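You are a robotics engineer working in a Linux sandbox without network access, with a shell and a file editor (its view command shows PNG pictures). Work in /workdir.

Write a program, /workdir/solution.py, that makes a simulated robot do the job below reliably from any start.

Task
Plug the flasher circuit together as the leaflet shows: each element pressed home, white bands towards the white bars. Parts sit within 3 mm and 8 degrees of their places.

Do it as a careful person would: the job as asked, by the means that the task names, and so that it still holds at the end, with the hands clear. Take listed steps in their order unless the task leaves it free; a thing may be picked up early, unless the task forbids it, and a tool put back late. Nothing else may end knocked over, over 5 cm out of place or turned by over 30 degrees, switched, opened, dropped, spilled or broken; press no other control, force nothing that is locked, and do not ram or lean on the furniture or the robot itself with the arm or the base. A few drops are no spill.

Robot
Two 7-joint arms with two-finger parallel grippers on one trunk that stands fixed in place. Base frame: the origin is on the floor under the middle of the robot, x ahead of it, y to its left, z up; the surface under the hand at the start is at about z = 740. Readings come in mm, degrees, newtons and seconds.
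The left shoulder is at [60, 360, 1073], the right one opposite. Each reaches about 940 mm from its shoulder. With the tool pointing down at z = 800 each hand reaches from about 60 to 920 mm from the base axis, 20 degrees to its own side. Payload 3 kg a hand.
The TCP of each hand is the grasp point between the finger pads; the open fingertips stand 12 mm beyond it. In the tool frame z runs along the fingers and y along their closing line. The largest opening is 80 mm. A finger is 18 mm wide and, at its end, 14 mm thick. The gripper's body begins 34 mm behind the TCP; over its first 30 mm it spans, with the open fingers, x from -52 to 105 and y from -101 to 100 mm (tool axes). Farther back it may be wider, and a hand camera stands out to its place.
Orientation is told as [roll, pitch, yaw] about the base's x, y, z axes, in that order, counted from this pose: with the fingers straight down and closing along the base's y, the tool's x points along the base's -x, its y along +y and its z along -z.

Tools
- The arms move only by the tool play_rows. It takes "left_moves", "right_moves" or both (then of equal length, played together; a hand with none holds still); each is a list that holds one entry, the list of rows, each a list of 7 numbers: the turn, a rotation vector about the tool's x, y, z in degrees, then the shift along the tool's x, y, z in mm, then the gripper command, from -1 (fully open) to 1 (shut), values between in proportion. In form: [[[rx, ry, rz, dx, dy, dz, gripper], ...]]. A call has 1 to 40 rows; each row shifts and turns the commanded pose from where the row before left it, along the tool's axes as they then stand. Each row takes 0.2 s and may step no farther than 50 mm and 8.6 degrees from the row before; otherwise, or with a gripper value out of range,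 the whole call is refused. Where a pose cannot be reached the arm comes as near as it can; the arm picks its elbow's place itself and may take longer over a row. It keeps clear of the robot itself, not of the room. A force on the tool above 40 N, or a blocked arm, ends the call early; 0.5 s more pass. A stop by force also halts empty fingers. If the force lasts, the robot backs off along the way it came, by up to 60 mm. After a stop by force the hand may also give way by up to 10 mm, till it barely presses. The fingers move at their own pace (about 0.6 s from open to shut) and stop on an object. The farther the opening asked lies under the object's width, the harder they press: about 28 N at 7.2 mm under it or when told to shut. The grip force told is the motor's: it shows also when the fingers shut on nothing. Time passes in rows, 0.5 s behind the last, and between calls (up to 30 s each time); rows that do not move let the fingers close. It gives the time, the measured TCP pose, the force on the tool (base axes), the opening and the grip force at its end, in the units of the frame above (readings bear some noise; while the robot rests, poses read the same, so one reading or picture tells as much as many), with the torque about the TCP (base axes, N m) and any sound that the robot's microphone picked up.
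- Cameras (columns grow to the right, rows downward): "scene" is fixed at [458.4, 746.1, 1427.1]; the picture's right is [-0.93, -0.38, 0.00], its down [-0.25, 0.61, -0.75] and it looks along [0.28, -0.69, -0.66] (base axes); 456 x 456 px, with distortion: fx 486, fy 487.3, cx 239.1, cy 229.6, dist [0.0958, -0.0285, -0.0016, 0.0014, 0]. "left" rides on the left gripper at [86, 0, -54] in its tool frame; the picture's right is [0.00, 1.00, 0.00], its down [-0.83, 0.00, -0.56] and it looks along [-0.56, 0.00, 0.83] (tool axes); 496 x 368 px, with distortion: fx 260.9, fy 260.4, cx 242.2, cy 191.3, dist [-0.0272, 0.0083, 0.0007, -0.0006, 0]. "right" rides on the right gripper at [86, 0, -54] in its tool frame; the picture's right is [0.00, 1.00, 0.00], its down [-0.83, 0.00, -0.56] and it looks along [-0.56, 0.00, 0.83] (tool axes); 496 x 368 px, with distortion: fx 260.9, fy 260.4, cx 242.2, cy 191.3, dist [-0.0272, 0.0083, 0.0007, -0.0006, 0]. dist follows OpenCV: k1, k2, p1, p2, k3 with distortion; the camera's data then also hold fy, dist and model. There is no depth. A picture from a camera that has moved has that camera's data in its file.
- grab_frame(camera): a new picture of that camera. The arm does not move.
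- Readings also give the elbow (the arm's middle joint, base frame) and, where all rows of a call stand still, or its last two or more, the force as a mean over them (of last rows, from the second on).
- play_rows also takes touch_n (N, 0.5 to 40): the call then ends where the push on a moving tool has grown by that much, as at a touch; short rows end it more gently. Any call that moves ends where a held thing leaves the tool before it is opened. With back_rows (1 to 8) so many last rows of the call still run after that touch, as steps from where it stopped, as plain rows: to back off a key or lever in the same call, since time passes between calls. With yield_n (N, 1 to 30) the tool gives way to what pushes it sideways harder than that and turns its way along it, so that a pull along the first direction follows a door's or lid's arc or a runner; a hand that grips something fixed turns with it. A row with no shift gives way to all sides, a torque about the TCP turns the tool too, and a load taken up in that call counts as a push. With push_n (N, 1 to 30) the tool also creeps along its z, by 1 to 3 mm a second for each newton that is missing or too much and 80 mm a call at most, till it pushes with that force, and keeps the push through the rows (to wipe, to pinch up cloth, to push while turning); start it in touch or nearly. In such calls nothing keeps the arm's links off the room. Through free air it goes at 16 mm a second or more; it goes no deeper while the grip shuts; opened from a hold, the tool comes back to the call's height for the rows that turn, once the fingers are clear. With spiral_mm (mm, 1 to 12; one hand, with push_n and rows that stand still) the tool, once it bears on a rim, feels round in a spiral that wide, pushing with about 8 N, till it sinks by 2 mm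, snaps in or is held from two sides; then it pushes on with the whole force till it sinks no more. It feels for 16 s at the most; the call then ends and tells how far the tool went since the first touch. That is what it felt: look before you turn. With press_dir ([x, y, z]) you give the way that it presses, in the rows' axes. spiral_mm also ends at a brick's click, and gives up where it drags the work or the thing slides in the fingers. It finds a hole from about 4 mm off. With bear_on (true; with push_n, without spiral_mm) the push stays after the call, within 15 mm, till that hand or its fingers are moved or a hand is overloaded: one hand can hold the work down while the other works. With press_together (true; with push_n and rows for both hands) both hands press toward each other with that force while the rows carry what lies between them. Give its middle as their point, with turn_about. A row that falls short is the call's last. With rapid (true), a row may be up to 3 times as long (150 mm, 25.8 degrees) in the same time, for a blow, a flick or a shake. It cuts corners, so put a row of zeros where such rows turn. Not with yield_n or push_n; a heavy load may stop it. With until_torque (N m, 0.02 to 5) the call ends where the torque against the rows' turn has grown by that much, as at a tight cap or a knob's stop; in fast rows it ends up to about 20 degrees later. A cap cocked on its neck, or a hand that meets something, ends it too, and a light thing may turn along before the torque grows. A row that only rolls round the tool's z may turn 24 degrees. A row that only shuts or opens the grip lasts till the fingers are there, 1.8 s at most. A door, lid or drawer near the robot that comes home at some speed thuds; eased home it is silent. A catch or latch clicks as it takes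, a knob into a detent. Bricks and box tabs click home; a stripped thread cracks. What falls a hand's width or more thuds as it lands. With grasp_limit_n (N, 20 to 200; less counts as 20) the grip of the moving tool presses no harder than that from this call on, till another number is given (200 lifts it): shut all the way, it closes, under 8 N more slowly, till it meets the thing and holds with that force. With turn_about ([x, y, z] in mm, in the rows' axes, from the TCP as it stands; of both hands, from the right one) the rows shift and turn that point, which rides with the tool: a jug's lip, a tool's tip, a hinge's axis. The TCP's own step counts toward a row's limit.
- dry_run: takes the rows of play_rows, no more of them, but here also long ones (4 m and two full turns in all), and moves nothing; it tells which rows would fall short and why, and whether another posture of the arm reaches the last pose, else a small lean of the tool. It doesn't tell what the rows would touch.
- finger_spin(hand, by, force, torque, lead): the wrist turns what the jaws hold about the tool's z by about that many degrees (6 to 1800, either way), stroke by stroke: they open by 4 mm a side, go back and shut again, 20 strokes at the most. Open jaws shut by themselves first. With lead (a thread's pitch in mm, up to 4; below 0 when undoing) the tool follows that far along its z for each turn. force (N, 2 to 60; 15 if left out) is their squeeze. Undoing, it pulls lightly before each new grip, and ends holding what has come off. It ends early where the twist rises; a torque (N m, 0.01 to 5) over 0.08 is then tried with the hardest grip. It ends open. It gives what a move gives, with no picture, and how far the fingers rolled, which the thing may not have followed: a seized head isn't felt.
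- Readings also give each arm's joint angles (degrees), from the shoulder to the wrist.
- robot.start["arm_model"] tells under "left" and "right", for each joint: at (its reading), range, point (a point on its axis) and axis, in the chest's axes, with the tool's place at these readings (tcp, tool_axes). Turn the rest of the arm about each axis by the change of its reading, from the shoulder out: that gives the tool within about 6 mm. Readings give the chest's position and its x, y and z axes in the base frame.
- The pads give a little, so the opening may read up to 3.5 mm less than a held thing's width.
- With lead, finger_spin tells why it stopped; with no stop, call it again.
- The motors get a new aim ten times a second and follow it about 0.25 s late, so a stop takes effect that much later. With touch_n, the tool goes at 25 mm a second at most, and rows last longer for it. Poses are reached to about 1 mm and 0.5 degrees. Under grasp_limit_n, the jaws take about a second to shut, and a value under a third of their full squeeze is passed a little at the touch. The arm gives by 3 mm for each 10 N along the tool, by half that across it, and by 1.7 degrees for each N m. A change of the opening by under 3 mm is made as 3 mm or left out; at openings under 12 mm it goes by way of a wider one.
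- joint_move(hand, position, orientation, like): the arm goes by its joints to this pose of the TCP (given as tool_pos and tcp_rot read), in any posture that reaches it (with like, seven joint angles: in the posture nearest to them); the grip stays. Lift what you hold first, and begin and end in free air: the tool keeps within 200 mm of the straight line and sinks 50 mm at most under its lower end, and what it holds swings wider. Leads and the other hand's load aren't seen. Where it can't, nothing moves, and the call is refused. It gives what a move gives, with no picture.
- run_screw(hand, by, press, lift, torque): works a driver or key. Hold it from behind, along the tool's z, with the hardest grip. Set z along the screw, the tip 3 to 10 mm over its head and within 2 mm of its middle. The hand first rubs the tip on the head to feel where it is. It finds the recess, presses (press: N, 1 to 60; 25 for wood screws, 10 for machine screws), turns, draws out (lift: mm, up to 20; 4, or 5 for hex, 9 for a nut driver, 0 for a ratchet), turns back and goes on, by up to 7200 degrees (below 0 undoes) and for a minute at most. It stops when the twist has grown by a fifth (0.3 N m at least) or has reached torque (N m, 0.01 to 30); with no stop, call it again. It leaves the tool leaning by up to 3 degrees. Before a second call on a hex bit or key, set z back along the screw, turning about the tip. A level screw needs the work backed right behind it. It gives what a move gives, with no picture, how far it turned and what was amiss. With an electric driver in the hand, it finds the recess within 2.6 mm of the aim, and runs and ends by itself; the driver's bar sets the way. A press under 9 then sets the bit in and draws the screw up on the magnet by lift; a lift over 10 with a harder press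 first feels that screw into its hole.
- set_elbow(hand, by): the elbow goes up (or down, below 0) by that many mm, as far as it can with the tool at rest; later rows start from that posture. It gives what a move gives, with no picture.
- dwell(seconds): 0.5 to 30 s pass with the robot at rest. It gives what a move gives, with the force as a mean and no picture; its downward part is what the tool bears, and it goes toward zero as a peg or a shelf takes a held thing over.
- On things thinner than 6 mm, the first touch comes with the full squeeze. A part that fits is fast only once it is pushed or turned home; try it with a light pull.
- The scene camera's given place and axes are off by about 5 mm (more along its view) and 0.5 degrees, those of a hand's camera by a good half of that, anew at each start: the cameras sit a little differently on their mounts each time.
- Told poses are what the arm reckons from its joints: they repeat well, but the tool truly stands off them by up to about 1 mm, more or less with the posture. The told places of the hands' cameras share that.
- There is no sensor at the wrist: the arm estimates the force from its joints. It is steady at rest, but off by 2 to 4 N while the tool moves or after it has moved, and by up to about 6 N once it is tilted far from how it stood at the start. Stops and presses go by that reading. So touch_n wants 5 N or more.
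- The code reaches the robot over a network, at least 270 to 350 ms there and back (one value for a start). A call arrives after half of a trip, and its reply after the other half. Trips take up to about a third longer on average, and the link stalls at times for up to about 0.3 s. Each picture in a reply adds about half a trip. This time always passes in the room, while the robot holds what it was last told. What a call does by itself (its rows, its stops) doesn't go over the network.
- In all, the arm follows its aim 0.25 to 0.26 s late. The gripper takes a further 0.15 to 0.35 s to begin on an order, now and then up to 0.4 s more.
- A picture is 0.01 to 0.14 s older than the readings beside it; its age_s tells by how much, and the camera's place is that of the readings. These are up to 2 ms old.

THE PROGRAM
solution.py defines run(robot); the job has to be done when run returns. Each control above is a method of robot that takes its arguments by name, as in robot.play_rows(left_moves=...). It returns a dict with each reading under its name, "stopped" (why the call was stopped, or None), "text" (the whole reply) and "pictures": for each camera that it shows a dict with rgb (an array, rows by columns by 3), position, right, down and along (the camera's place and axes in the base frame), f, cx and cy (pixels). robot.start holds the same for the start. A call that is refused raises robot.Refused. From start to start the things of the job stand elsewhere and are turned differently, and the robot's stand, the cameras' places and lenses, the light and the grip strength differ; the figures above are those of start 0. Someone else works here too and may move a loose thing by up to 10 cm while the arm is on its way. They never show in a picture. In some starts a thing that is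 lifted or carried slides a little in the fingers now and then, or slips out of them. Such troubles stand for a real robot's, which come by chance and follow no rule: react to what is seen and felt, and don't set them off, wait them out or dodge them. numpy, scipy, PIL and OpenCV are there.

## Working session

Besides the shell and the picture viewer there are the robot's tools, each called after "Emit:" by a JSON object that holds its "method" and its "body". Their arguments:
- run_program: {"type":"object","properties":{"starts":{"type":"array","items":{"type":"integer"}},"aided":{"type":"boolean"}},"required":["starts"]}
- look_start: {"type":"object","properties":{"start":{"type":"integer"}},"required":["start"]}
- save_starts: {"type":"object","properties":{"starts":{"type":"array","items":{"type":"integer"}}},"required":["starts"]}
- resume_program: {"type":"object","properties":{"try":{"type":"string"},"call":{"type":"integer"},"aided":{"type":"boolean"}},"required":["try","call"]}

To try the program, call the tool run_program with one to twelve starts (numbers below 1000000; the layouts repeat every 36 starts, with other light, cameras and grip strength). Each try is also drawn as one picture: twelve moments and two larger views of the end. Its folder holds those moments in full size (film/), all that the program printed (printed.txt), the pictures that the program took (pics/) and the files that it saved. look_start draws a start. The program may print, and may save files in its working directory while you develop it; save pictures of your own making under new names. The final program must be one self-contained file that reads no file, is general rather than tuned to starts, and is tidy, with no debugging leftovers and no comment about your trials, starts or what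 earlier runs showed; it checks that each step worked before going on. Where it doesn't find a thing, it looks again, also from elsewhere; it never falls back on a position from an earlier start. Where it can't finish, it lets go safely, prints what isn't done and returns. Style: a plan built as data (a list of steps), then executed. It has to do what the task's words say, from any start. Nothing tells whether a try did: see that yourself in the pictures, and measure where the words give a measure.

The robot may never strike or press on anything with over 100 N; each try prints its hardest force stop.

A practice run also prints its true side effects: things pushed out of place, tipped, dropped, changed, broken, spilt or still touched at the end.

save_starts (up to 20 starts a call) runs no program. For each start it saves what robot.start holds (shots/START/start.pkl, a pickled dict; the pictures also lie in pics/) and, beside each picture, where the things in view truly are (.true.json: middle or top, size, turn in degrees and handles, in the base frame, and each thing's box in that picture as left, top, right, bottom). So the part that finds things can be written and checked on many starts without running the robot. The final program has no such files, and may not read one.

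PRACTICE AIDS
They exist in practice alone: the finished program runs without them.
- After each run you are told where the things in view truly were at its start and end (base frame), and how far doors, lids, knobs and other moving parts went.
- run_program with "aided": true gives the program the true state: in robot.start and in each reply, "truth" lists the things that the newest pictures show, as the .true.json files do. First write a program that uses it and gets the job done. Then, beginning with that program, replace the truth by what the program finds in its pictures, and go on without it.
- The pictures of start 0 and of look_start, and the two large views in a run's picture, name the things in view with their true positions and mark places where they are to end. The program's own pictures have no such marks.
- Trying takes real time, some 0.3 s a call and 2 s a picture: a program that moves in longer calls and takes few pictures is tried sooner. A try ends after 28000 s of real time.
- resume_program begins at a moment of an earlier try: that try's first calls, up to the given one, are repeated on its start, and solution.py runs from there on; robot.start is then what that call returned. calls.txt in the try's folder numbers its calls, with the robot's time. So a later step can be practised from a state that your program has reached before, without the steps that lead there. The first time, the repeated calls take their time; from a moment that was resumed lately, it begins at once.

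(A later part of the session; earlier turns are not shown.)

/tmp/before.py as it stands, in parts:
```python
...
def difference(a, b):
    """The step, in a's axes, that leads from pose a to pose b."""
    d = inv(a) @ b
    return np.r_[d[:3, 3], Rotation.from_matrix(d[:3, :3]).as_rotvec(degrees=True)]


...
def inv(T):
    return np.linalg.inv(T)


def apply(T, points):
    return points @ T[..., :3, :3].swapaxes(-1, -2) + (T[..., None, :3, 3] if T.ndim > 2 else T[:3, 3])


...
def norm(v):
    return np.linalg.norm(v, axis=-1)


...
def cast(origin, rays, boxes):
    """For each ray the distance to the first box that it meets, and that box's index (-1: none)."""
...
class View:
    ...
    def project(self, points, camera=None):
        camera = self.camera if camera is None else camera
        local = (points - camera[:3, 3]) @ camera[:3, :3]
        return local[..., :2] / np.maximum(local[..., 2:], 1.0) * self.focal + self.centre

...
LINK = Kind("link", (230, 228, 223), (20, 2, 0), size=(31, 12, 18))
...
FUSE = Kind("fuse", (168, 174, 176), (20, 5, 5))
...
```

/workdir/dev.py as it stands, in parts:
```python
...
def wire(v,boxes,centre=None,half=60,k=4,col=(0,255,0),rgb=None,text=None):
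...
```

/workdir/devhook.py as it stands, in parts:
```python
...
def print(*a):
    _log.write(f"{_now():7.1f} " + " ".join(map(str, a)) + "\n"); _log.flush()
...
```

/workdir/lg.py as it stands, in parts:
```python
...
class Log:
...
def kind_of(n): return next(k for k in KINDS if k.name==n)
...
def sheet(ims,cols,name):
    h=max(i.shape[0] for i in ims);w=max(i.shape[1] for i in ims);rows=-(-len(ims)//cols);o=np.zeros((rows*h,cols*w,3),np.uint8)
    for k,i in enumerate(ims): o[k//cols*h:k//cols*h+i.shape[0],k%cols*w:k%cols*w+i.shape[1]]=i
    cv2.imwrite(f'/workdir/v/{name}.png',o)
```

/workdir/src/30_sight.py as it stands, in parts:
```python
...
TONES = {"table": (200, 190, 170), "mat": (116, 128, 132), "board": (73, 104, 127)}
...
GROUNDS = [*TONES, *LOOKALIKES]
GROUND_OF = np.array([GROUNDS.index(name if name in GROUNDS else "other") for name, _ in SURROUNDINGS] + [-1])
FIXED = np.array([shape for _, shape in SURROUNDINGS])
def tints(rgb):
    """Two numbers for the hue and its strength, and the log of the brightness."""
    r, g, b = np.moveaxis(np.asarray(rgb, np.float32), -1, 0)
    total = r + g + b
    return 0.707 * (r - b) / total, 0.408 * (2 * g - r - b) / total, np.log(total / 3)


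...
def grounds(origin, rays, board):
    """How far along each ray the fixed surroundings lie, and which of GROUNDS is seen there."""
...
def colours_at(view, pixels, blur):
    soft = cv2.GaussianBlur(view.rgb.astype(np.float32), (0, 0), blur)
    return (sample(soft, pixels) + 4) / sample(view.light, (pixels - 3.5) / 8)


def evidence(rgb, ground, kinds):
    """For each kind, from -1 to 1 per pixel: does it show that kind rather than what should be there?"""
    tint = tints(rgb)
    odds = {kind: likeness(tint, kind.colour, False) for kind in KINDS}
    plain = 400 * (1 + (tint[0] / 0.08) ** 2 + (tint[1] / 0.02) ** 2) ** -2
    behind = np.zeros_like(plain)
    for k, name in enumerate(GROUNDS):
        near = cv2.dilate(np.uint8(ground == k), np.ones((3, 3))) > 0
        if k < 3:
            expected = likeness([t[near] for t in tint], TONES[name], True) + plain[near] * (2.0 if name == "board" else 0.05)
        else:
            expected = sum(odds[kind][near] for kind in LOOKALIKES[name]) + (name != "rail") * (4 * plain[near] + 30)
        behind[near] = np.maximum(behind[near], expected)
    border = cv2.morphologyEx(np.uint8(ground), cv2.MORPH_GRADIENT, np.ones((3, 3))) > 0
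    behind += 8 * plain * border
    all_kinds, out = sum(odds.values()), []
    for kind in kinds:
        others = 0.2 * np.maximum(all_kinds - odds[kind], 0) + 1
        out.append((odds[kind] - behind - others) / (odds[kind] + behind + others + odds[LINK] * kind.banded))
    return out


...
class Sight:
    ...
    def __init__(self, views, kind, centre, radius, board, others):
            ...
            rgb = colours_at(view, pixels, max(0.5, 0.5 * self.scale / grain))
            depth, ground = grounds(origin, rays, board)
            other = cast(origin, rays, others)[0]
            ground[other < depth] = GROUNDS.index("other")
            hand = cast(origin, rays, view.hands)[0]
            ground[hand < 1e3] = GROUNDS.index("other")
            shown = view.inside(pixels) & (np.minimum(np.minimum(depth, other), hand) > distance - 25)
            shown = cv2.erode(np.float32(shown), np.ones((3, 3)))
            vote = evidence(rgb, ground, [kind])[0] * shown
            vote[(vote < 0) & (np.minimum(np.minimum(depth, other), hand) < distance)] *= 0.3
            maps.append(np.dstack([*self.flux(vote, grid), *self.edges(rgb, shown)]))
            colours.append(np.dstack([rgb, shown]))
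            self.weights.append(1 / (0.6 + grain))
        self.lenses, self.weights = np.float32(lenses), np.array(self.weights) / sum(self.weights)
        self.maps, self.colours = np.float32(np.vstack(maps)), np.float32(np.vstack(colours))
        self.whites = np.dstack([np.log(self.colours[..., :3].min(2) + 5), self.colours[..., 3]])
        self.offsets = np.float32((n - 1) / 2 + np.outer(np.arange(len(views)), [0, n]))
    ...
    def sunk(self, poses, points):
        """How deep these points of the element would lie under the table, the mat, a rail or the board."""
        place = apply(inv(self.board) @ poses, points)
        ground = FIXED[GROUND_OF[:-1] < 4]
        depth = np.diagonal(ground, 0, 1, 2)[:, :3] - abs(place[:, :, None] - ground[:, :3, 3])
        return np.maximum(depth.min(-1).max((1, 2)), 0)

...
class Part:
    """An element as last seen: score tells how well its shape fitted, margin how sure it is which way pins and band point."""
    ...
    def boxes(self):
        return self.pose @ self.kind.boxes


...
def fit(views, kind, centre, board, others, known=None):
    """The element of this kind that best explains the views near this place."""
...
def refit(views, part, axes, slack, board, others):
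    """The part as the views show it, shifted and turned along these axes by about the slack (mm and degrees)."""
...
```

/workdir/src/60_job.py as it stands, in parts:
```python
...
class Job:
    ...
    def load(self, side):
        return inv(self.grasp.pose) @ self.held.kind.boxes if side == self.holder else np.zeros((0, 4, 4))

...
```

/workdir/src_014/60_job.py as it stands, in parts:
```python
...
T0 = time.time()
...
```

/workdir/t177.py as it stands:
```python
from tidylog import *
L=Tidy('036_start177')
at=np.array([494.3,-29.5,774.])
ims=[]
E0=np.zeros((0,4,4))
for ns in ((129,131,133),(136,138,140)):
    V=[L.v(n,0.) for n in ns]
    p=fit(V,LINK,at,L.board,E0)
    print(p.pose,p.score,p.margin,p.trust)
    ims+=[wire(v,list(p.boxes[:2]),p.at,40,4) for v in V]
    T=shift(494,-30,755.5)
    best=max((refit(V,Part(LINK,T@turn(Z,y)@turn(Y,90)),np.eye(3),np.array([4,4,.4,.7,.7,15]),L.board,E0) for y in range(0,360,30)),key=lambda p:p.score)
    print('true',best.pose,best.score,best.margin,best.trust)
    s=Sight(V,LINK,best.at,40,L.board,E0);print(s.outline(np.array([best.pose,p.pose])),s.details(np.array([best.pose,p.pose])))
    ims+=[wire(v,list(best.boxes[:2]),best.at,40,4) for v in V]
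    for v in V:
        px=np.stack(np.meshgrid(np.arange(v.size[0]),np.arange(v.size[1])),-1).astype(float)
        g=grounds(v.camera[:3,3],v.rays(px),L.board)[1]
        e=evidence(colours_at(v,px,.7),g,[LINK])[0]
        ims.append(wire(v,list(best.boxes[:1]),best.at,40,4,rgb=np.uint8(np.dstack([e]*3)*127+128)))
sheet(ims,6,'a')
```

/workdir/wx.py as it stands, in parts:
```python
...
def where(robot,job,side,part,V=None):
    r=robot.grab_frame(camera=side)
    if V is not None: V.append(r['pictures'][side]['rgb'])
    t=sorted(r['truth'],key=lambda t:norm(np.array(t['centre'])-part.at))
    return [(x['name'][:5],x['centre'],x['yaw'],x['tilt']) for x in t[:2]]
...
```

View /workdir/v/a.png

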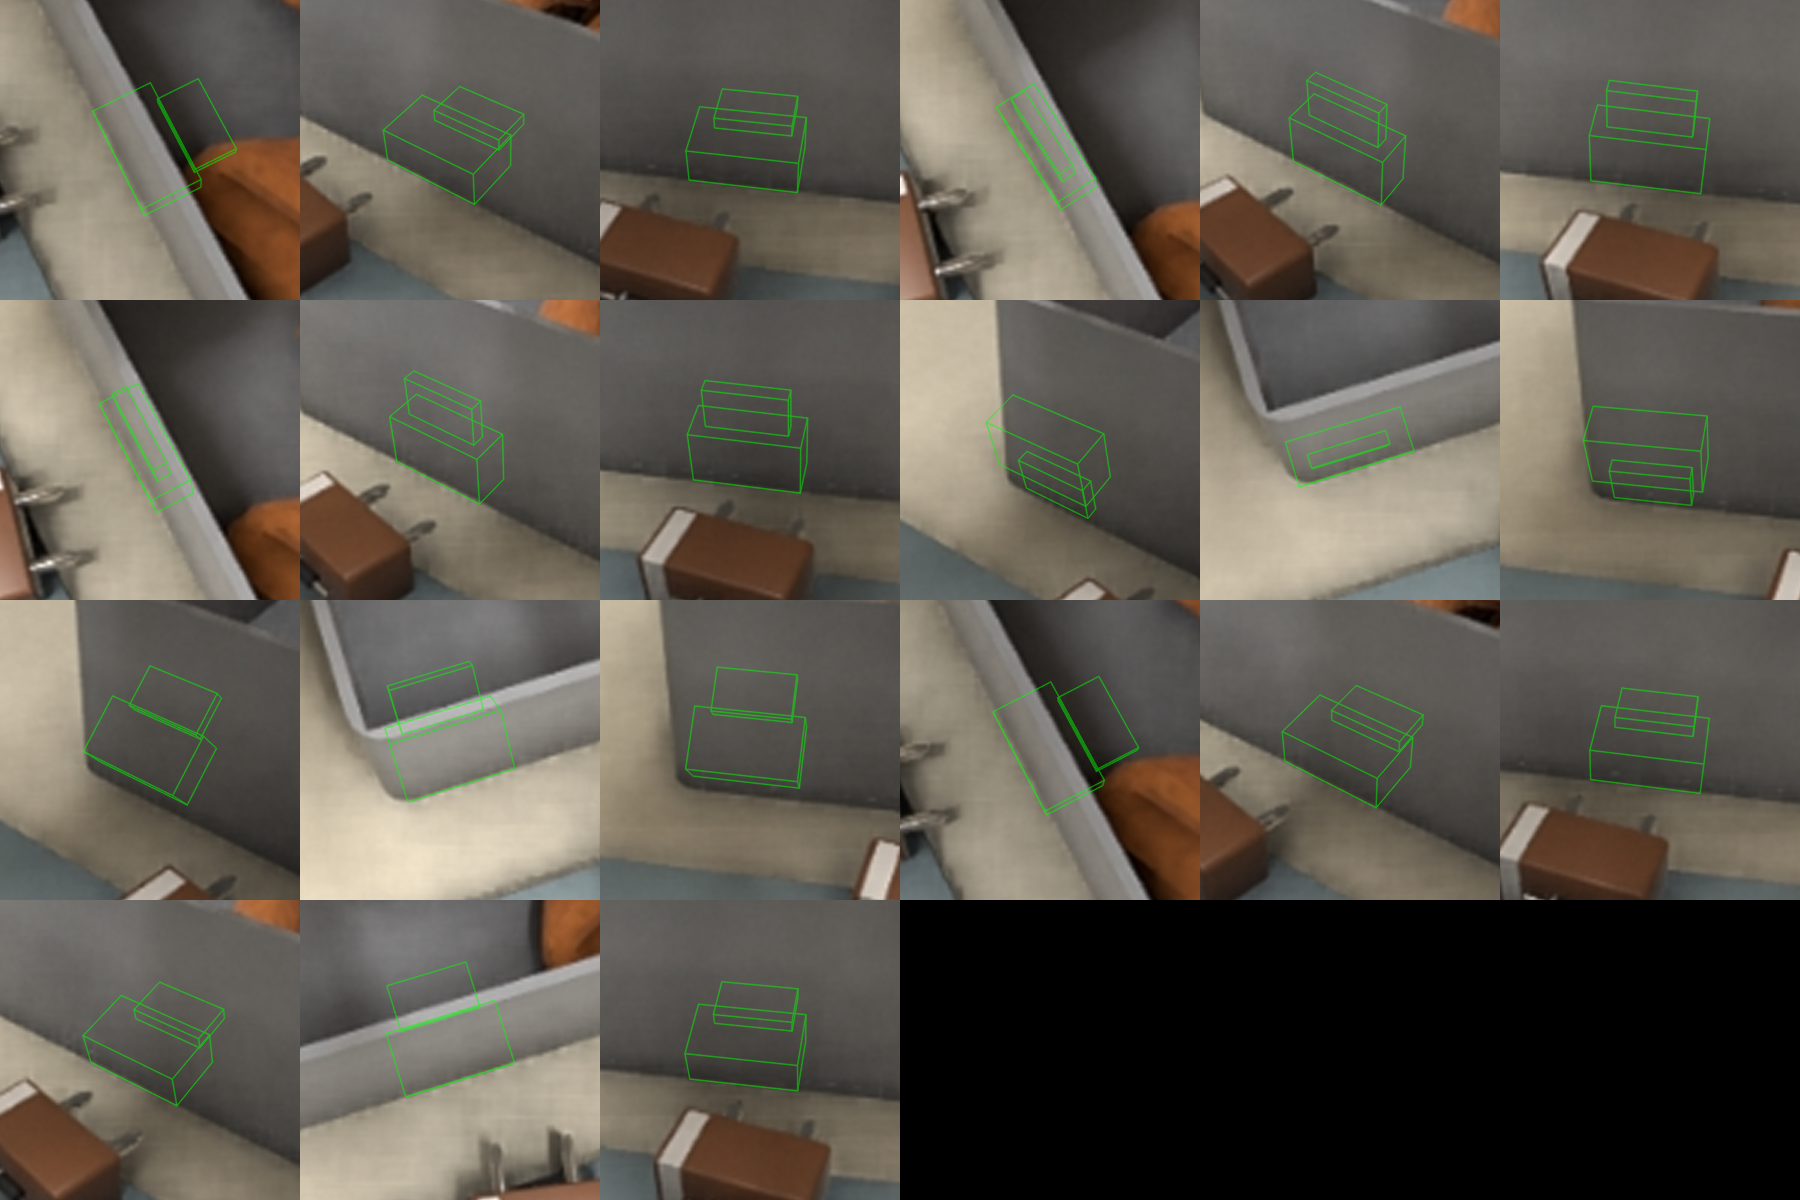

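```bash
cd /workdir; export OMP_NUM_THREADS=1; cat > t_all.py <<'E'
from lg import *
out=[]
for f in sorted(glob.glob('runs/*/log.pkl')):
    run=f.split('/')[1]
    if int(run[:3])<18: continue
    g=open(f,'rb');B=None;ncal=0;rs=[]
    while True:
        try: r=pickle.load(g)
        except Exception: break
        if r[1]=='cal': B=r[2];ncal+=1
        elif r[1] in('fit','refit'): rs.append(r)
    if ncal!=1: continue
    for k,r in enumerate(rs):
        T=inv(B)@r[-3]
        out.append((run,k,r[1],r[3],len(r[2]),T,r[-2],r[-1],r[0]))
pickle.dump(out,open('allfits.pkl','wb'))
F=[o for o in out if o[2]=='fit']
print(len(out),len(F),len({o[0] for o in out}))
tr=lambda o:o[6]+.4*np.clip(o[7],0,1)
print(np.histogram([tr(o) for o in F],[-9,.2,.3,.38,.42,.5,.6,.7,.8,9]))
for o in F:
    if .33<tr(o)<.72 or (tr(o)>=.72 and o[6]<.45): print(o[0],o[1],o[3],o[4],o[5][:3,3].round(),o[5][2,:3].round(1),round(o[6],2),round(o[7],2),round(tr(o),2))
E
python t_all.py | head -150
```

```text
3459 905 35
(array([ 69,  25,  11,   7,  12,  19,  39,  40, 683]), array([-9.  ,  0.2 ,  0.3 ,  0.38,  0.42,  0.5 ,  0.6 ,  0.7 ,  0.8 ,  9.  ]))
025_start29 3 supply 5 [190. 257.  -5.] [-0.6  0.   0.8] 0.67 0.11 0.71
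025_start9 19 link 4 [ 136. -319.  -12.] [ 0.  -1.  -0.1] 0.22 0.42 0.39
026_start9 20 link 4 [ 138. -320.  -14.] [-0.   1.  -0.1] 0.22 0.52 0.43
026_start9 21 link 3 [ 115. -379.  -20.] [-0.  0. -1.] 0.25 1.0 0.65
030_start106 5 transistor 5 [ 136. -228.  -15.] [ 0.  1. -0.] 0.38 0.02 0.39
030_start106 69 transistor 3 [-131.  178.  -16.] [ 0.1  0.8 -0.6] 0.53 0.04 0.55
030_start106 71 transistor 3 [-131.  178.  -16.] [ 0.1 -0.9  0.5] 0.56 0.02 0.57
030_start106 76 green lamp 3 [-57. 111.   9.] [-0.  -1.   0.1] 0.48 0.16 0.54
030_start106 86 transistor 3 [ 136. -361.  -19.] [-0.  0. -1.] 0.66 0.0 0.66
030_start106 98 diode 5 [  39. -159.    9.] [-0.  0.  1.] 0.54 0.0 0.54
030_start106 99 diode 5 [  37. -114.    9.] [-0. -1. -0.] 0.68 0.06 0.7
030_start106 100 diode 3 [  39. -160.    9.] [-0.  0.  1.] 0.64 0.07 0.67
030_start106 102 transistor 3 [ 136. -361.  -19.] [ 0. -0. -1.] 0.62 0.02 0.63
030_start106 110 transistor 3 [-131.  178.  -16.] [ 0.1 -0.9  0.5] 0.54 0.01 0.55
030_start106 115 transistor 3 [-131.  178.  -19.] [ 0. -0. -1.] 0.63 0.02 0.64
030_start106 120 transistor 3 [-130.  179.  -18.] [ 0. -0. -1.] 0.64 0.0 0.64
030_start106 124 transistor 3 [-131.  178.  -16.] [ 0.1 -0.9  0.5] 0.55 0.0 0.55
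030_start106 129 transistor 3 [-131.  178.  -16.] [ 0.1 -0.9  0.5] 0.56 0.05 0.58
030_start106 134 transistor 3 [ 136. -361.  -19.] [ 0. -0. -1.] 0.63 0.05 0.65
030_start106 142 transistor 3 [-131.  178.  -15.] [ 0.   0.1 -1. ] 0.56 0.0 0.56
030_start106 147 transistor 3 [-130.  179.  -15.] [ 0.   0.2 -1. ] 0.63 0.02 0.64
030_start106 151 transistor 3 [-131.  178.  -19.] [ 0. -0. -1.] 0.63 0.02 0.64
030_start106 156 transistor 3 [-131.  178.  -15.] [-0.  -0.1 -1. ] 0.63 0.03 0.64
030_start106 162 transistor 3 [-131.  180.  -15.] [ 0.   0.2 -1. ] 0.64 0.05 0.66
030_start106 163 transistor 3 [-128.  180.  -14.] [ 0.   0.1 -1. ] 0.55 0.0 0.55
030_start106 164 transistor 3 [-128.  104.  -14.] [ 0.  -0.1 -1. ] 0.65 0.03 0.66
030_start106 165 transistor 3 [-60. 183. -14.] [-0.   1.   0.1] 0.44 0.01 0.44
030_start106 167 transistor 3 [-83. 182. -14.] [-0.   1.   0.1] 0.46 0.01 0.47
030_start106 168 transistor 3 [ -1. 120.   2.] [0. 1. 0.] 0.62 0.14 0.68
030_start106 192 transistor 3 [ 136. -359.  -19.] [-0.   0.1 -1. ] 0.65 0.03 0.66
030_start106 261 transistor 3 [ 136. -358.  -19.] [ 0. -1.  0.] 0.68 0.0 0.69
030_start73 80 transistor 3 [-166.  -52.   -2.] [-0.1  0.3  1. ] 0.68 0.03 0.69
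030_start73 93 transistor 3 [-200.  -51.   -0.] [-0.1  0.3  1. ] 0.59 0.04 0.61
030_start73 97 supply 2 [ 31. 456.   3.] [-0.1  0.1  1. ] 0.38 0.2 0.46
030_start73 98 supply 2 [ 28. 447.   6.] [-0.1  1.  -0.2] 0.44 0.38 0.59
030_start73 104 transistor 3 [-204.  -48.    2.] [0.1 0.  1. ] 0.58 0.06 0.6
030_start73 116 fuse 3 [-193. -101.   -8.] [-0.1  0.5  0.9] 0.58 0.26 0.69
030_start73 151 transistor 3 [-202.   27.    2.] [0.1 0.  1. ] 0.49 0.03 0.5
030_start73 180 transistor 3 [-202.   27.    2.] [0.1 0.  1. ] 0.48 0.05 0.5
030_start73 193 key 2 [-187.  131.  -16.] [ 0.1 -0.6  0.8] 0.34 0.05 0.36
030_start73 209 transistor 3 [-202.   27.    2.] [0.1 0.  1. ] 0.63 0.07 0.66
030_start73 220 key 2 [-169.  189.   -7.] [-0.3 -0.6  0.7] 0.31 0.29 0.42
030_start73 234 fuse 3 [-192. -101.   -8.] [-0.1  0.5  0.9] 0.59 0.24 0.68
030_start73 239 transistor 3 [-201.   27.    2.] [0.1 0.  1. ] 0.66 0.09 0.69
030_start73 246 diode 3 [  42. -343.  -19.] [-0.  -1.   0.3] 0.55 0.32 0.68
030_start73 252 fuse 3 [-193. -101.   -8.] [-0.1  0.5  0.9] 0.6 0.27 0.71
030_start73 312 transistor 3 [-202.   27.    2.] [0.1 0.  1. ] 0.52 0.03 0.53
030_start73 325 key 2 [-61. 171.  -5.] [-0.4 -0.9  0.1] 0.25 0.24 0.34
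030_start73 337 transistor 3 [-201.   28.    2.] [0.1 0.  1. ] 0.51 0.03 0.52
030_start73 351 key 2 [-199.  155.   -7.] [0.2 0.6 0.8] 0.35 0.51 0.55
030_start73 366 transistor 3 [-204.  -47.    2.] [0.1 0.  1. ] 0.65 0.08 0.68
030_start73 379 key 3 [-157.  101.   -4.] [0. 0. 1.] 0.18 0.47 0.36
030_start73 388 fuse 3 [-187.  -89.   -8.] [-0.2  0.2  1. ] 0.53 0.28 0.64
030_start73 393 transistor 3 [-172.    4.    1.] [ 0.2 -0.5  0.9] 0.53 0.1 0.57
030_start73 395 red lamp 3 [-187.   56.   -1.] [0.  0.5 0.9] 0.54 0.17 0.6
030_start73 397 fuse 3 [-195.  -97.   -3.] [ 0.  -0.7  0.7] 0.59 0.23 0.68
030_start73 409 fuse 3 [-195. -105.   -3.] [-0.   0.7  0.7] 0.58 0.08 0.61
030_start73 446 fuse 3 [-195. -106.   -3.] [-0.   0.7  0.7] 0.57 0.06 0.6
030_start73 490 fuse 3 [-194. -107.   -3.] [-0.   0.7  0.7] 0.6 0.07 0.62
030_start83 16 link 2 [-149. -438.  -21.] [-0.  -1.  -0.3] 0.27 0.28 0.38
030_start84 28 link 3 [-253.  135.  -21.] [-0.  0. -1.] 0.28 1.84 0.68
030_start84 49 link 3 [  93. -375.  -18.] [ 0.1  0.3 -0.9] 0.27 0.55 0.49
030_start84 50 link 3 [-253.  136.  -21.] [-0. -0. -1.] 0.22 1.87 0.62
030_start84 73 link 3 [-138. -379.  -20.] [ 0.1  0.9 -0.3] 0.26 0.42 0.43
030_start84 74 link 3 [-252.  136.  -21.] [-0. -0. -1.] 0.23 1.89 0.63
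030_start84 96 link 2 [-146. -375.   -5.] [ 0.5 -0.   0.9] 0.27 0.26 0.38
030_start84 97 link 2 [ -41. -377.  -20.] [ 0.   0.2 -1. ] 0.22 0.9 0.58
030_start84 110 link 2 [-251.  136.  -21.] [ 0. -0. -1.] 0.21 1.87 0.61
030_start84 112 link 3 [-252.  136.  -21.] [-0.  0. -1.] 0.27 1.62 0.67
030_start84 199 link 3 [-253.  146.  -22.] [-0.  0. -1.] 0.21 1.94 0.61
030_start84 200 link 2 [  46. -372.   -8.] [-0.6  0.7 -0.5] 0.31 0.07 0.33
030_start84 201 link 2 [   8. -378.  -19.] [-0.1  0.9 -0.4] 0.4 0.44 0.57
030_start84 202 link 2 [-252.  146.  -21.] [-0. -0. -1.] 0.21 1.89 0.61
030_start84 203 link 3 [-253.  145.  -21.] [ 0.  0. -1.] 0.28 1.63 0.68
030_start85 15 link 5 [175. 219. -20.] [-0.   0.8 -0.6] 0.35 0.19 0.43
030_start85 16 link 5 [  93. -371.   -0.] [ 0.2 -0.1  1. ] 0.1 0.66 0.36
030_start85 17 link 5 [128. 171. -15.] [-0.2  1.  -0. ] 0.21 0.45 0.39
030_start85 18 link 5 [  44. -376.  -18.] [-0.   0.3 -0.9] 0.17 0.48 0.36
031_start11 17 link 5 [  11. -376.   -8.] [-0.1 -0.3  0.9] 0.24 0.46 0.42
031_start34 5 transistor 5 [ 136. -227.  -16.] [-0.  1. -0.] 0.34 0.03 0.35
032_start142 5 transistor 5 [ 136. -228.  -15.] [-0.  1.  0.] 0.38 0.02 0.39
034_start9 19 link 4 [ 136. -319.  -12.] [-0.  -1.  -0.1] 0.21 0.31 0.33
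035_start144 16 link 2 [-151. -412.  -14.] [-0. -1. -0.] 0.22 0.59 0.46
035_start144 17 link 2 [-154. -465.   -5.] [-0.1  0.2  1. ] 0.25 0.65 0.51
035_start144 19 link 5 [  98. -378.  -19.] [ 0.   0.2 -1. ] 0.27 0.9 0.63
035_start144 28 link 3 [-264. -113.  -25.] [0. 1. 0.] 0.45 0.74 0.74
035_start148 31 yellow resistor 3 [-258.   -7.  -12.] [0.2 0.8 0.5] 0.38 0.07 0.41
035_start159 17 fuse 5 [ 105. -309.  -13.] [ 0.1 -1.  -0. ] 0.12 0.64 0.38
035_start159 23 link 4 [  84. -371.   -4.] [-0.1  0.3  1. ] 0.18 0.66 0.44
035_start159 26 link 3 [-193.  108.  -24.] [ 0. -1.  0.] 0.42 0.69 0.69
```

```bash
cd /workdir; export OMP_NUM_THREADS=1; cat > t_faces.py <<'E'
from lg import *
from collections import defaultdict
A=pickle.load(open('allfits.pkl','rb'))
sel=[o for o in A if o[5][0,3]<-175 and o[5][2,3]<-12 and abs(o[5][2,1])>.98 and o[6]+.4*np.clip(o[7],0,1)>.6 and int(o[0][:3])>=31]
print(len(sel))
R=defaultdict(list);cur=None;cnt=defaultdict(int)
for o in sel:
    if cnt[o[0],o[3]]>=2: continue
    cnt[o[0],o[3]]+=1
    if cur!=o[0]: cur=o[0];L=Log(cur)
    r=L.fits[o[1]];kind=kind_of(r[3]);T=r[-3]
    for i in r[2]:
        v=L.v(i);px=np.stack(np.meshgrid(np.arange(v.size[0]),np.arange(v.size[1])),-1).astype(float)
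        c=np.round(v.project(T[:3,3])).astype(int);x0,y0=np.maximum(c-70,0);px=px[y0:c[1]+70,x0:c[0]+70]
        if px.size==0: continue
        rays=v.rays(px);o_=v.camera[:3,3]
        d,k=cast(o_,rays,np.array([T@kind.body]));ok=(k>=0)&(cast(o_,rays,v.hands)[1]<0)
        P=apply(inv(T@kind.body),o_+rays*np.where(ok,d,0)[...,None]);ax=abs(P).argmax(-1);inner=np.sort(abs(P),-1)[...,1]<.8
        rgb=colours_at(v,px,.7);e=evidence(rgb,grounds(o_,rays,L.board)[1],[kind])[0]
        for nm,m in(('top',ok&inner&(ax==1)),('side',ok&inner&(ax!=1))):
            if m.sum()>30: R[kind.name,nm].append([e[m].mean(),*np.array(tints(np.median(rgb[m],0)))-np.array(tints(kind.colour))])
np.set_printoptions(precision=3)
for k in sorted(R): print(k,len(R[k]),np.median(R[k],0),np.min(R[k],0)[0].round(2))
E
time python t_faces.py
```

```text
274
('capacitor', 'side') 30 [ 0.775  0.083  0.003 -0.469] 0.3
('capacitor', 'top') 30 [ 0.999 -0.011 -0.014 -0.154] 0.96
('diode', 'side') 17 [ 0.756 -0.033  0.01  -0.663] 0.28
('diode', 'top') 20 [ 0.814 -0.015 -0.002 -0.011] 0.57
('fuse', 'side') 8 [-0.598  0.038  0.001 -0.58 ] -0.82
('fuse', 'top') 8 [ 0.501  0.014 -0.003 -0.118] 0.31
('green lamp', 'side') 6 [ 0.738  0.047 -0.057 -0.634] 0.6
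('green lamp', 'top') 6 [ 0.843  0.006 -0.006 -0.185] 0.79
('key', 'side') 31 [ 0.512  0.073 -0.025 -0.602] 0.04
('key', 'top') 33 [ 0.999  0.002  0.    -0.055] 1.0
('link', 'side') 49 [-0.789  0.032  0.005 -0.67 ] -0.92
('link', 'top') 53 [ 0.841  0.013  0.001 -0.044] -0.54
('orange resistor', 'side') 20 [ 0.332 -0.032 -0.01  -0.684] -0.35
('orange resistor', 'top') 20 [ 0.973 -0.012 -0.013 -0.112] 0.84
('red lamp', 'side') 34 [ 0.649 -0.053  0.045 -0.53 ] -0.02
('red lamp', 'top') 38 [ 0.834  0.01  -0.008 -0.107] 0.7
('supply', 'side') 10 [ 0.799  0.042  0.04  -0.397] 0.4
('supply', 'top') 10 [ 0.951  0.003  0.012 -0.066] 0.94
('transistor', 'side') 34 [ 0.359  0.04   0.005 -0.312] -0.72
('transistor', 'top') 35 [ 0.622  0.011 -0.003 -0.01 ] -0.07
('yellow resistor', 'side') 37 [ 0.76  -0.027 -0.026 -0.627] 0.44
('yellow resistor', 'top') 39 [ 0.998 -0.005 -0.007 -0.06 ] 0.98
real	0m8.103s
user	0m7.692s
sys	0m0.308s
```

```bash
cd /workdir; export OMP_NUM_THREADS=1; python - <<'E'
import re
s=open('src/30_sight.py').read()
s=s.replace('''def evidence(rgb, ground, kinds):
    """For each kind, from -1 to 1 per pixel: does it show that kind rather than what should be there?"""
''','''def evidence(rgb, ground, kinds, flanks=False):
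    """For each kind, from -1 to 1 per pixel: does it show that kind rather than what should be there?

    Lit by the table, a pale body's flanks look like shade on the table; with flanks, such shade counts neither way.
    """
''')
s=s.replace('''    all_kinds, out = sum(odds.values()), []
    for kind in kinds:
        others = 0.2 * np.maximum(all_kinds - odds[kind], 0) + 1
        out.append((odds[kind] - behind - others) / (odds[kind] + behind + others + odds[LINK] * kind.banded))
''','''    shade = flanks * (ground == 0) * behind * np.clip((tints(TONES["table"])[2] - tint[2]) / 0.1 - 1, 0, 1)
    all_kinds, out = sum(odds.values()), []
    for kind in kinds:
        own, others = odds[kind] + shade * (kind in (LINK, FUSE)), 0.2 * np.maximum(all_kinds - odds[kind], 0) + 1
        out.append((own - behind - others) / (own + behind + others + odds[LINK] * kind.banded))
''')
s=s.replace("vote = evidence(rgb, ground, [kind])[0] * shown","vote = evidence(rgb, ground, [kind], True)[0] * shown")
s=s.replace('''        """How deep these points of the element would lie under the table, the mat, a rail or the board."""
        place = apply(inv(self.board) @ poses, points)
        ground = FIXED[GROUND_OF[:-1] < 4]
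''','''        """How deep these points of the element would lie in the table, the mat, the board, a rail or the tray."""
        place = apply(inv(self.board) @ poses, points)
        ground = FIXED[np.isin(GROUND_OF[:-1], (0, 1, 2, 3, GROUNDS.index("tray")))]
''')
open('src/30_sight.py','w').write(s)
E
python t177.py; python t177d.py
```

```text
[[ -0.    -0.79   0.61 493.31]
 [ -0.01   0.61   0.79 -29.64]
 [ -1.    -0.    -0.01 755.04]
 [  0.     0.     0.     1.  ]] 0.46804578493453575 0.6748342198651329 0.7379794728805888
true [[ -0.01  -0.77   0.64 493.37]
 [  0.     0.64   0.77 -29.49]
 [ -1.     0.01  -0.   755.11]
 [  0.     0.     0.     1.  ]] 0.4812517769374838 0.6681976233350999 0.7485308262715238
(array([0.11, 0.11]), array([0.29, 0.3 ])) [0.4  0.38]
[[ -0.01  -0.8    0.6  493.16]
 [  0.     0.6    0.8  -29.53]
 [ -1.     0.01  -0.   755.08]
 [  0.     0.     0.     1.  ]] 0.5155884405553889 0.22639207595271127 0.6061452709364734
true [[ -0.01  -0.8    0.6  493.19]
 [ -0.     0.6    0.8  -29.58]
 [ -1.     0.    -0.01 755.21]
 [  0.     0.     0.     1.  ]] 0.5202912063026167 0.25294668087889144 0.6214698786541732
(array([0.1, 0.1]), array([0.4, 0.4])) [0.2 0.2]
20
1.18 [494.31 -29.49 774.15] 5 [493.22 -29.32 755.28] 0.53 0.67 0.8
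0.85 [ 800.44 -296.34  774.15] 2 [ 799.44 -300.68  754.67] 0.09 0.17 0.16
0.84 [ 773.44 -293.35  774.15] 3 [ 772.32 -290.32  768.51] 0.07 0.78 0.38
0.78 [ 701.44 -293.39  774.15] 3 [ 705.82 -287.74  768.66] 0.07 0.55 0.29
0.76 [635.02 546.58 774.15] 3 [622.55 542.36 772.04] 0.22 0.05 0.24
0.74 [869.21 156.7  774.15] 5 [888.3  137.47 763.85] 0.09 0.34 0.22
[ 750.22 -301.51  750.82] [ 762.03 -273.22  779.68] -0.13 0.73 0.17 (array([-0.1]), array([0.09])) [-0.09]
[ 749.62 -302.24  751.56] [ 763.9  -263.49  768.99] -0.19 0.26 -0.09 (array([-0.31]), array([0.06])) [0.04]
[ 749.7  -302.27  749.69] [ 751.9  -302.2   747.01] -0.09 0.52 0.11 (array([-0.02]), array([0.15])) [-0.39]
[ 810.61 -300.78  751.83] [ 827.55 -304.76  763.97] 0.19 0.64 0.44 (array([0.09]), array([0.12])) [0.]
[ 811.48 -303.46  748.23] [ 827.63 -304.78  759.87] 0.18 0.43 0.35 (array([0.07]), array([0.13])) [0.]
[ 761.86 -301.48  750.48] [ 752.02 -302.06  747.09] -0.09 0.52 0.12 (array([-0.01]), array([0.15])) [-0.39]
[ 767.34 -304.34  748.64] [ 774.76 -288.11  766.03] -0.0 0.53 0.21 (array([-0.09]), array([0.14])) [-0.27]
```

View /workdir/v/a.png

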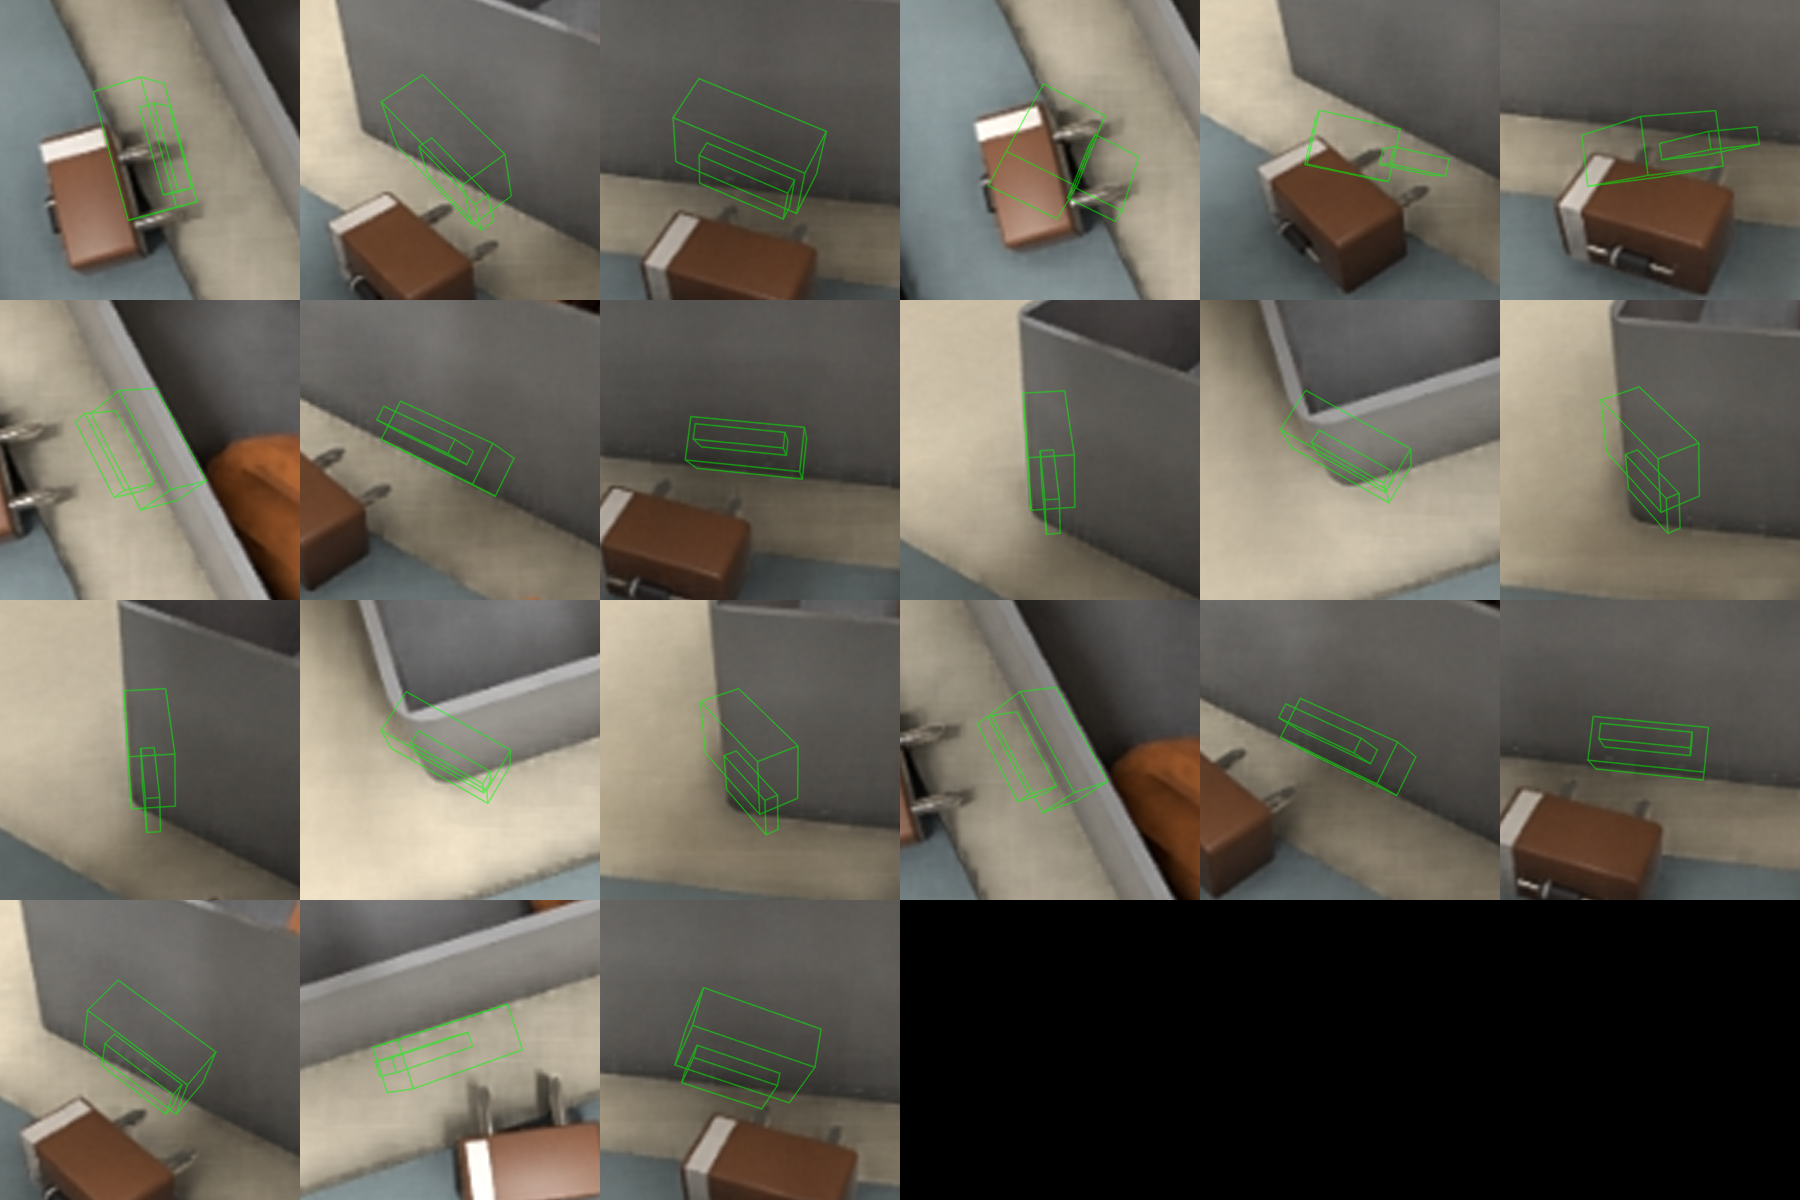

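```bash
cd /workdir; export OMP_NUM_THREADS=1; cat > t_reg.py <<'E'
from lg import *
A=pickle.load(open('allfits.pkl','rb'))
runs=sorted({o[0] for o in A if int(o[0][:3])>=25})[int(sys.argv[1])::2]
out=[]
for run in runs:
    L=Log(run)
    for k,r in enumerate(L.fits):
        if r[3] not in('link','fuse') or (run in('030_start73','030_start106') and k>60): continue
        V=[L.v(i) for i in r[2]];kind=kind_of(r[3])
        if r[1]=='fit': p=fit(V,kind,r[4],L.board,r[5],r[6])
        else: p=refit(V,Part(kind,r[4]),r[5],r[6],L.board,r[7])
        out.append((run,k,r[1],r[3],r[2],inv(L.board)@r[-3],r[-2],r[-1],inv(L.board)@p.pose,p.score,p.margin,None if r[1]=='fit' else r[6]))
pickle.dump(out,open(f'reg{sys.argv[1]}.pkl','wb'))
E
time (python t_reg.py 0 & python t_reg.py 1; wait)
cat > t_reg2.py <<'E'
from lg import *
O=pickle.load(open('reg0.pkl','rb'))+pickle.load(open('reg1.pkl','rb'));print(len(O))
for o in sorted(O,key=lambda o:(o[2],o[0],o[1])):
    d=difference(o[5],o[8]);ax=np.degrees(np.arccos(np.clip(o[5][:3,2]@o[8][:3,2],-1,1)))
    if o[2]=='fit' and (o[9]<.6 and o[9]+.4*np.clip(o[10],0,1)>.3 or o[6]>.45 and (norm(d[:3])>1 or ax>4)) or o[2]=='refit' and (norm(d[:3])>1.2 or ax>3):
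        print(o[0],o[1],o[2],o[3],len(o[4]),o[8][:3,3].round(),o[8][2,:3].round(1),'d',round(norm(d[:3]),1),round(ax),'old',round(o[6],2),round(o[7],2),'new',round(o[9],2),round(o[10],2))
E
python t_reg2.py
```

```text
586
025_start9 21 fit fuse 3 [ -24. -200.   -0.] [ 0. -0.  1.] d 0.0 0 old 0.6 0.32 new 0.6 0.32
026_start9 22 fit fuse 3 [ -24. -200.   -0.] [ 0. -0.  1.] d 0.0 0 old 0.59 0.36 new 0.59 0.36
030_start106 19 fit link 3 [-209.   26.  -25.] [-0. -1. -0.] d 0.1 1 old 0.47 0.79 new 0.59 0.78
030_start83 16 fit link 2 [-161. -434.  -18.] [-0.1 -0.2 -1. ] d 13.3 89 old 0.27 0.28 new 0.53 0.96
030_start84 24 fit link 3 [51. 54.  9.] [ 0.  0. -1.] d 0.0 0 old 0.47 1.68 new 0.47 1.68
030_start84 28 fit link 3 [-253.  135.  -21.] [ 0.  0. -1.] d 0.2 0 old 0.28 1.84 new 0.58 1.87
030_start84 32 fit link 3 [-253.  135.  -21.] [ 0. -0. -1.] d 8.2 92 old -0.0 0.0 new 0.53 1.88
030_start84 50 fit link 3 [-253.  136.  -21.] [-0.  0. -1.] d 0.1 0 old 0.22 1.87 new 0.44 1.88
030_start84 53 fit link 3 [-274.  135.  -25.] [0. 1. 0.] d 0.2 0 old 0.48 0.72 new 0.6 0.73
030_start84 73 fit link 3 [-144. -374.  -19.] [-0.1  0.2 -1. ] d 8.0 80 old 0.26 0.42 new 0.16 0.99
030_start84 74 fit link 3 [-252.  136.  -21.] [-0. -0. -1.] d 0.2 1 old 0.23 1.89 new 0.46 1.91
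030_start84 96 fit link 2 [-148. -379.  -19.] [-0.1 -0.  -1. ] d 15.3 145 old 0.27 0.26 new 0.2 0.94
030_start84 110 fit link 2 [-251.  136.  -21.] [ 0.  0. -1.] d 0.1 0 old 0.21 1.87 new 0.46 1.87
030_start84 112 fit link 3 [-252.  136.  -21.] [-0.  0. -1.] d 0.1 0 old 0.27 1.62 new 0.51 1.62
030_start84 113 fit link 2 [-252.  136.  -21.] [-0.  0. -1.] d 7.7 134 old 0.19 0.36 new 0.59 1.83
030_start84 198 fit link 5 [-253.  145.  -21.] [-0.  0. -1.] d 0.3 2 old 0.46 1.54 new 0.57 1.53
030_start84 199 fit link 3 [-253.  146.  -22.] [-0.  0. -1.] d 0.1 0 old 0.21 1.94 new 0.43 1.94
030_start84 202 fit link 2 [-252.  146.  -21.] [-0. -0. -1.] d 0.1 0 old 0.21 1.89 new 0.46 1.88
030_start84 203 fit link 3 [-253.  145.  -21.] [ 0.  0. -1.] d 0.1 0 old 0.28 1.63 new 0.52 1.63
030_start85 15 fit link 5 [174. 219. -20.] [-0.   0.8 -0.6] d 0.1 1 old 0.35 0.19 new 0.39 0.18
030_start85 23 fit link 3 [174. 220. -20.] [ 0.  -0.8 -0.6] d 0.2 0 old 0.53 0.67 new 0.59 0.65
031_start11 16 fit link 2 [-162. -421.  -16.] [ 0.   0.2 -1. ] d 15.4 88 old 0.15 0.14 new 0.54 0.82
035_start144 13 fit fuse 5 [154.  31. -15.] [-0.  1.  0.] d 0.5 0 old 0.46 0.77 new 0.46 0.72
035_start144 16 fit link 2 [-160. -403.   -8.] [ 0.1 -0.1  1. ] d 14.4 85 old 0.22 0.59 new 0.27 0.64
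035_start144 17 fit link 2 [-162. -441.  -12.] [ 0.1  0.2 -1. ] d 25.9 177 old 0.25 0.65 new 0.29 0.1
035_start144 20 fit link 5 [152.  33. -18.] [-0.  1. -0.] d 0.0 0 old 0.57 0.72 new 0.57 0.72
035_start144 28 fit link 3 [-264. -113.  -25.] [0. 1. 0.] d 0.1 0 old 0.45 0.74 new 0.57 0.78
035_start159 17 fit fuse 5 [ 105. -309.  -13.] [ 0.1 -1.  -0. ] d 0.0 0 old 0.12 0.64 new 0.12 0.64
035_start159 26 fit link 3 [-194.  110.  -25.] [-0. -1. -0.] d 1.3 1 old 0.42 0.69 new 0.54 0.72
030_start103 23 refit link 1 [-259.  -73.  -24.] [-0.  1.  0.] d 2.8 10 old -0.15 0.25 new 0.18 0.32
030_start73 18 refit link 1 [-321.   25.  -24.] [-0. -1. -0.] d 12.0 2 old 0.38 1.03 new 0.23 0.07
030_start85 32 refit link 1 [-251.  -67.  -19.] [ 0.  -0.8 -0.6] d 2.2 0 old 0.75 1.0 new 0.86 1.03
030_start85 34 refit link 1 [-251.  -67.  -25.] [-0.  1. -0.] d 1.3 0 old 0.58 0.97 new 0.75 0.97
032_start120 27 refit link 1 [-254.  139.  -14.] [-0.8  0.6 -0. ] d 5.0 2 old 0.05 0.39 new 0.22 0.14
035_start144 23 refit link 2 [-199.  -77.   89.] [-0.3 -0.5  0.8] d 2.4 5 old 0.38 0.53 new 0.38 0.46
035_start148 90 refit fuse 2 [-188.  -27.   86.] [ 0.2 -0.9  0.3] d 3.0 8 old 0.54 0.37 new 0.59 0.69
035_start159 33 refit link 1 [-211.  156.  -24.] [ 0. -1. -0.] d 3.4 0 old 1.05 0.58 new 0.99 0.15
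real	1m5.748s
user	1m59.717s
sys	0m1.090s
```

```bash
cd /workdir; export OMP_NUM_THREADS=1; cat > t_reg3.py <<'E'
from lg import *
O=pickle.load(open('reg0.pkl','rb'))+pickle.load(open('reg1.pkl','rb'))
want=[(a.split(':')[0],int(a.split(':')[1])) for a in sys.argv[1:]]
ims=[]
for run,k in want:
    o=next(o for o in O if o[:2]==(run,k));L=Log(run);kind=kind_of(o[3]);T=L.board@o[8];T0=L.board@o[5]
    for i in o[4][:2]:
        v=L.v(i)
        px=np.stack(np.meshgrid(np.arange(v.size[0]),np.arange(v.size[1])),-1).astype(float)
        e=evidence(colours_at(v,px,.7),grounds(v.camera[:3,3],v.rays(px),L.board)[1],[kind],True)[0]
        ims.append(wire(v,list(T0@kind.boxes[:2]),T[:3,3],50,3,col=(0,0,255),text=f'{run} {k} old'))
        ims.append(wire(v,list(T@kind.boxes[:2]),T[:3,3],50,3,text='new'))
        ims.append(wire(v,list(T@kind.boxes[:1]),T[:3,3],50,3,rgb=np.uint8(np.dstack([e]*3)*127+128)))
sheet(ims,6,'a')
E
python t_reg3.py 030_start83:16 031_start11:16 030_start73:18 035_start159:33 032_start120:27 030_start103:23
```

```text
(no output)
```

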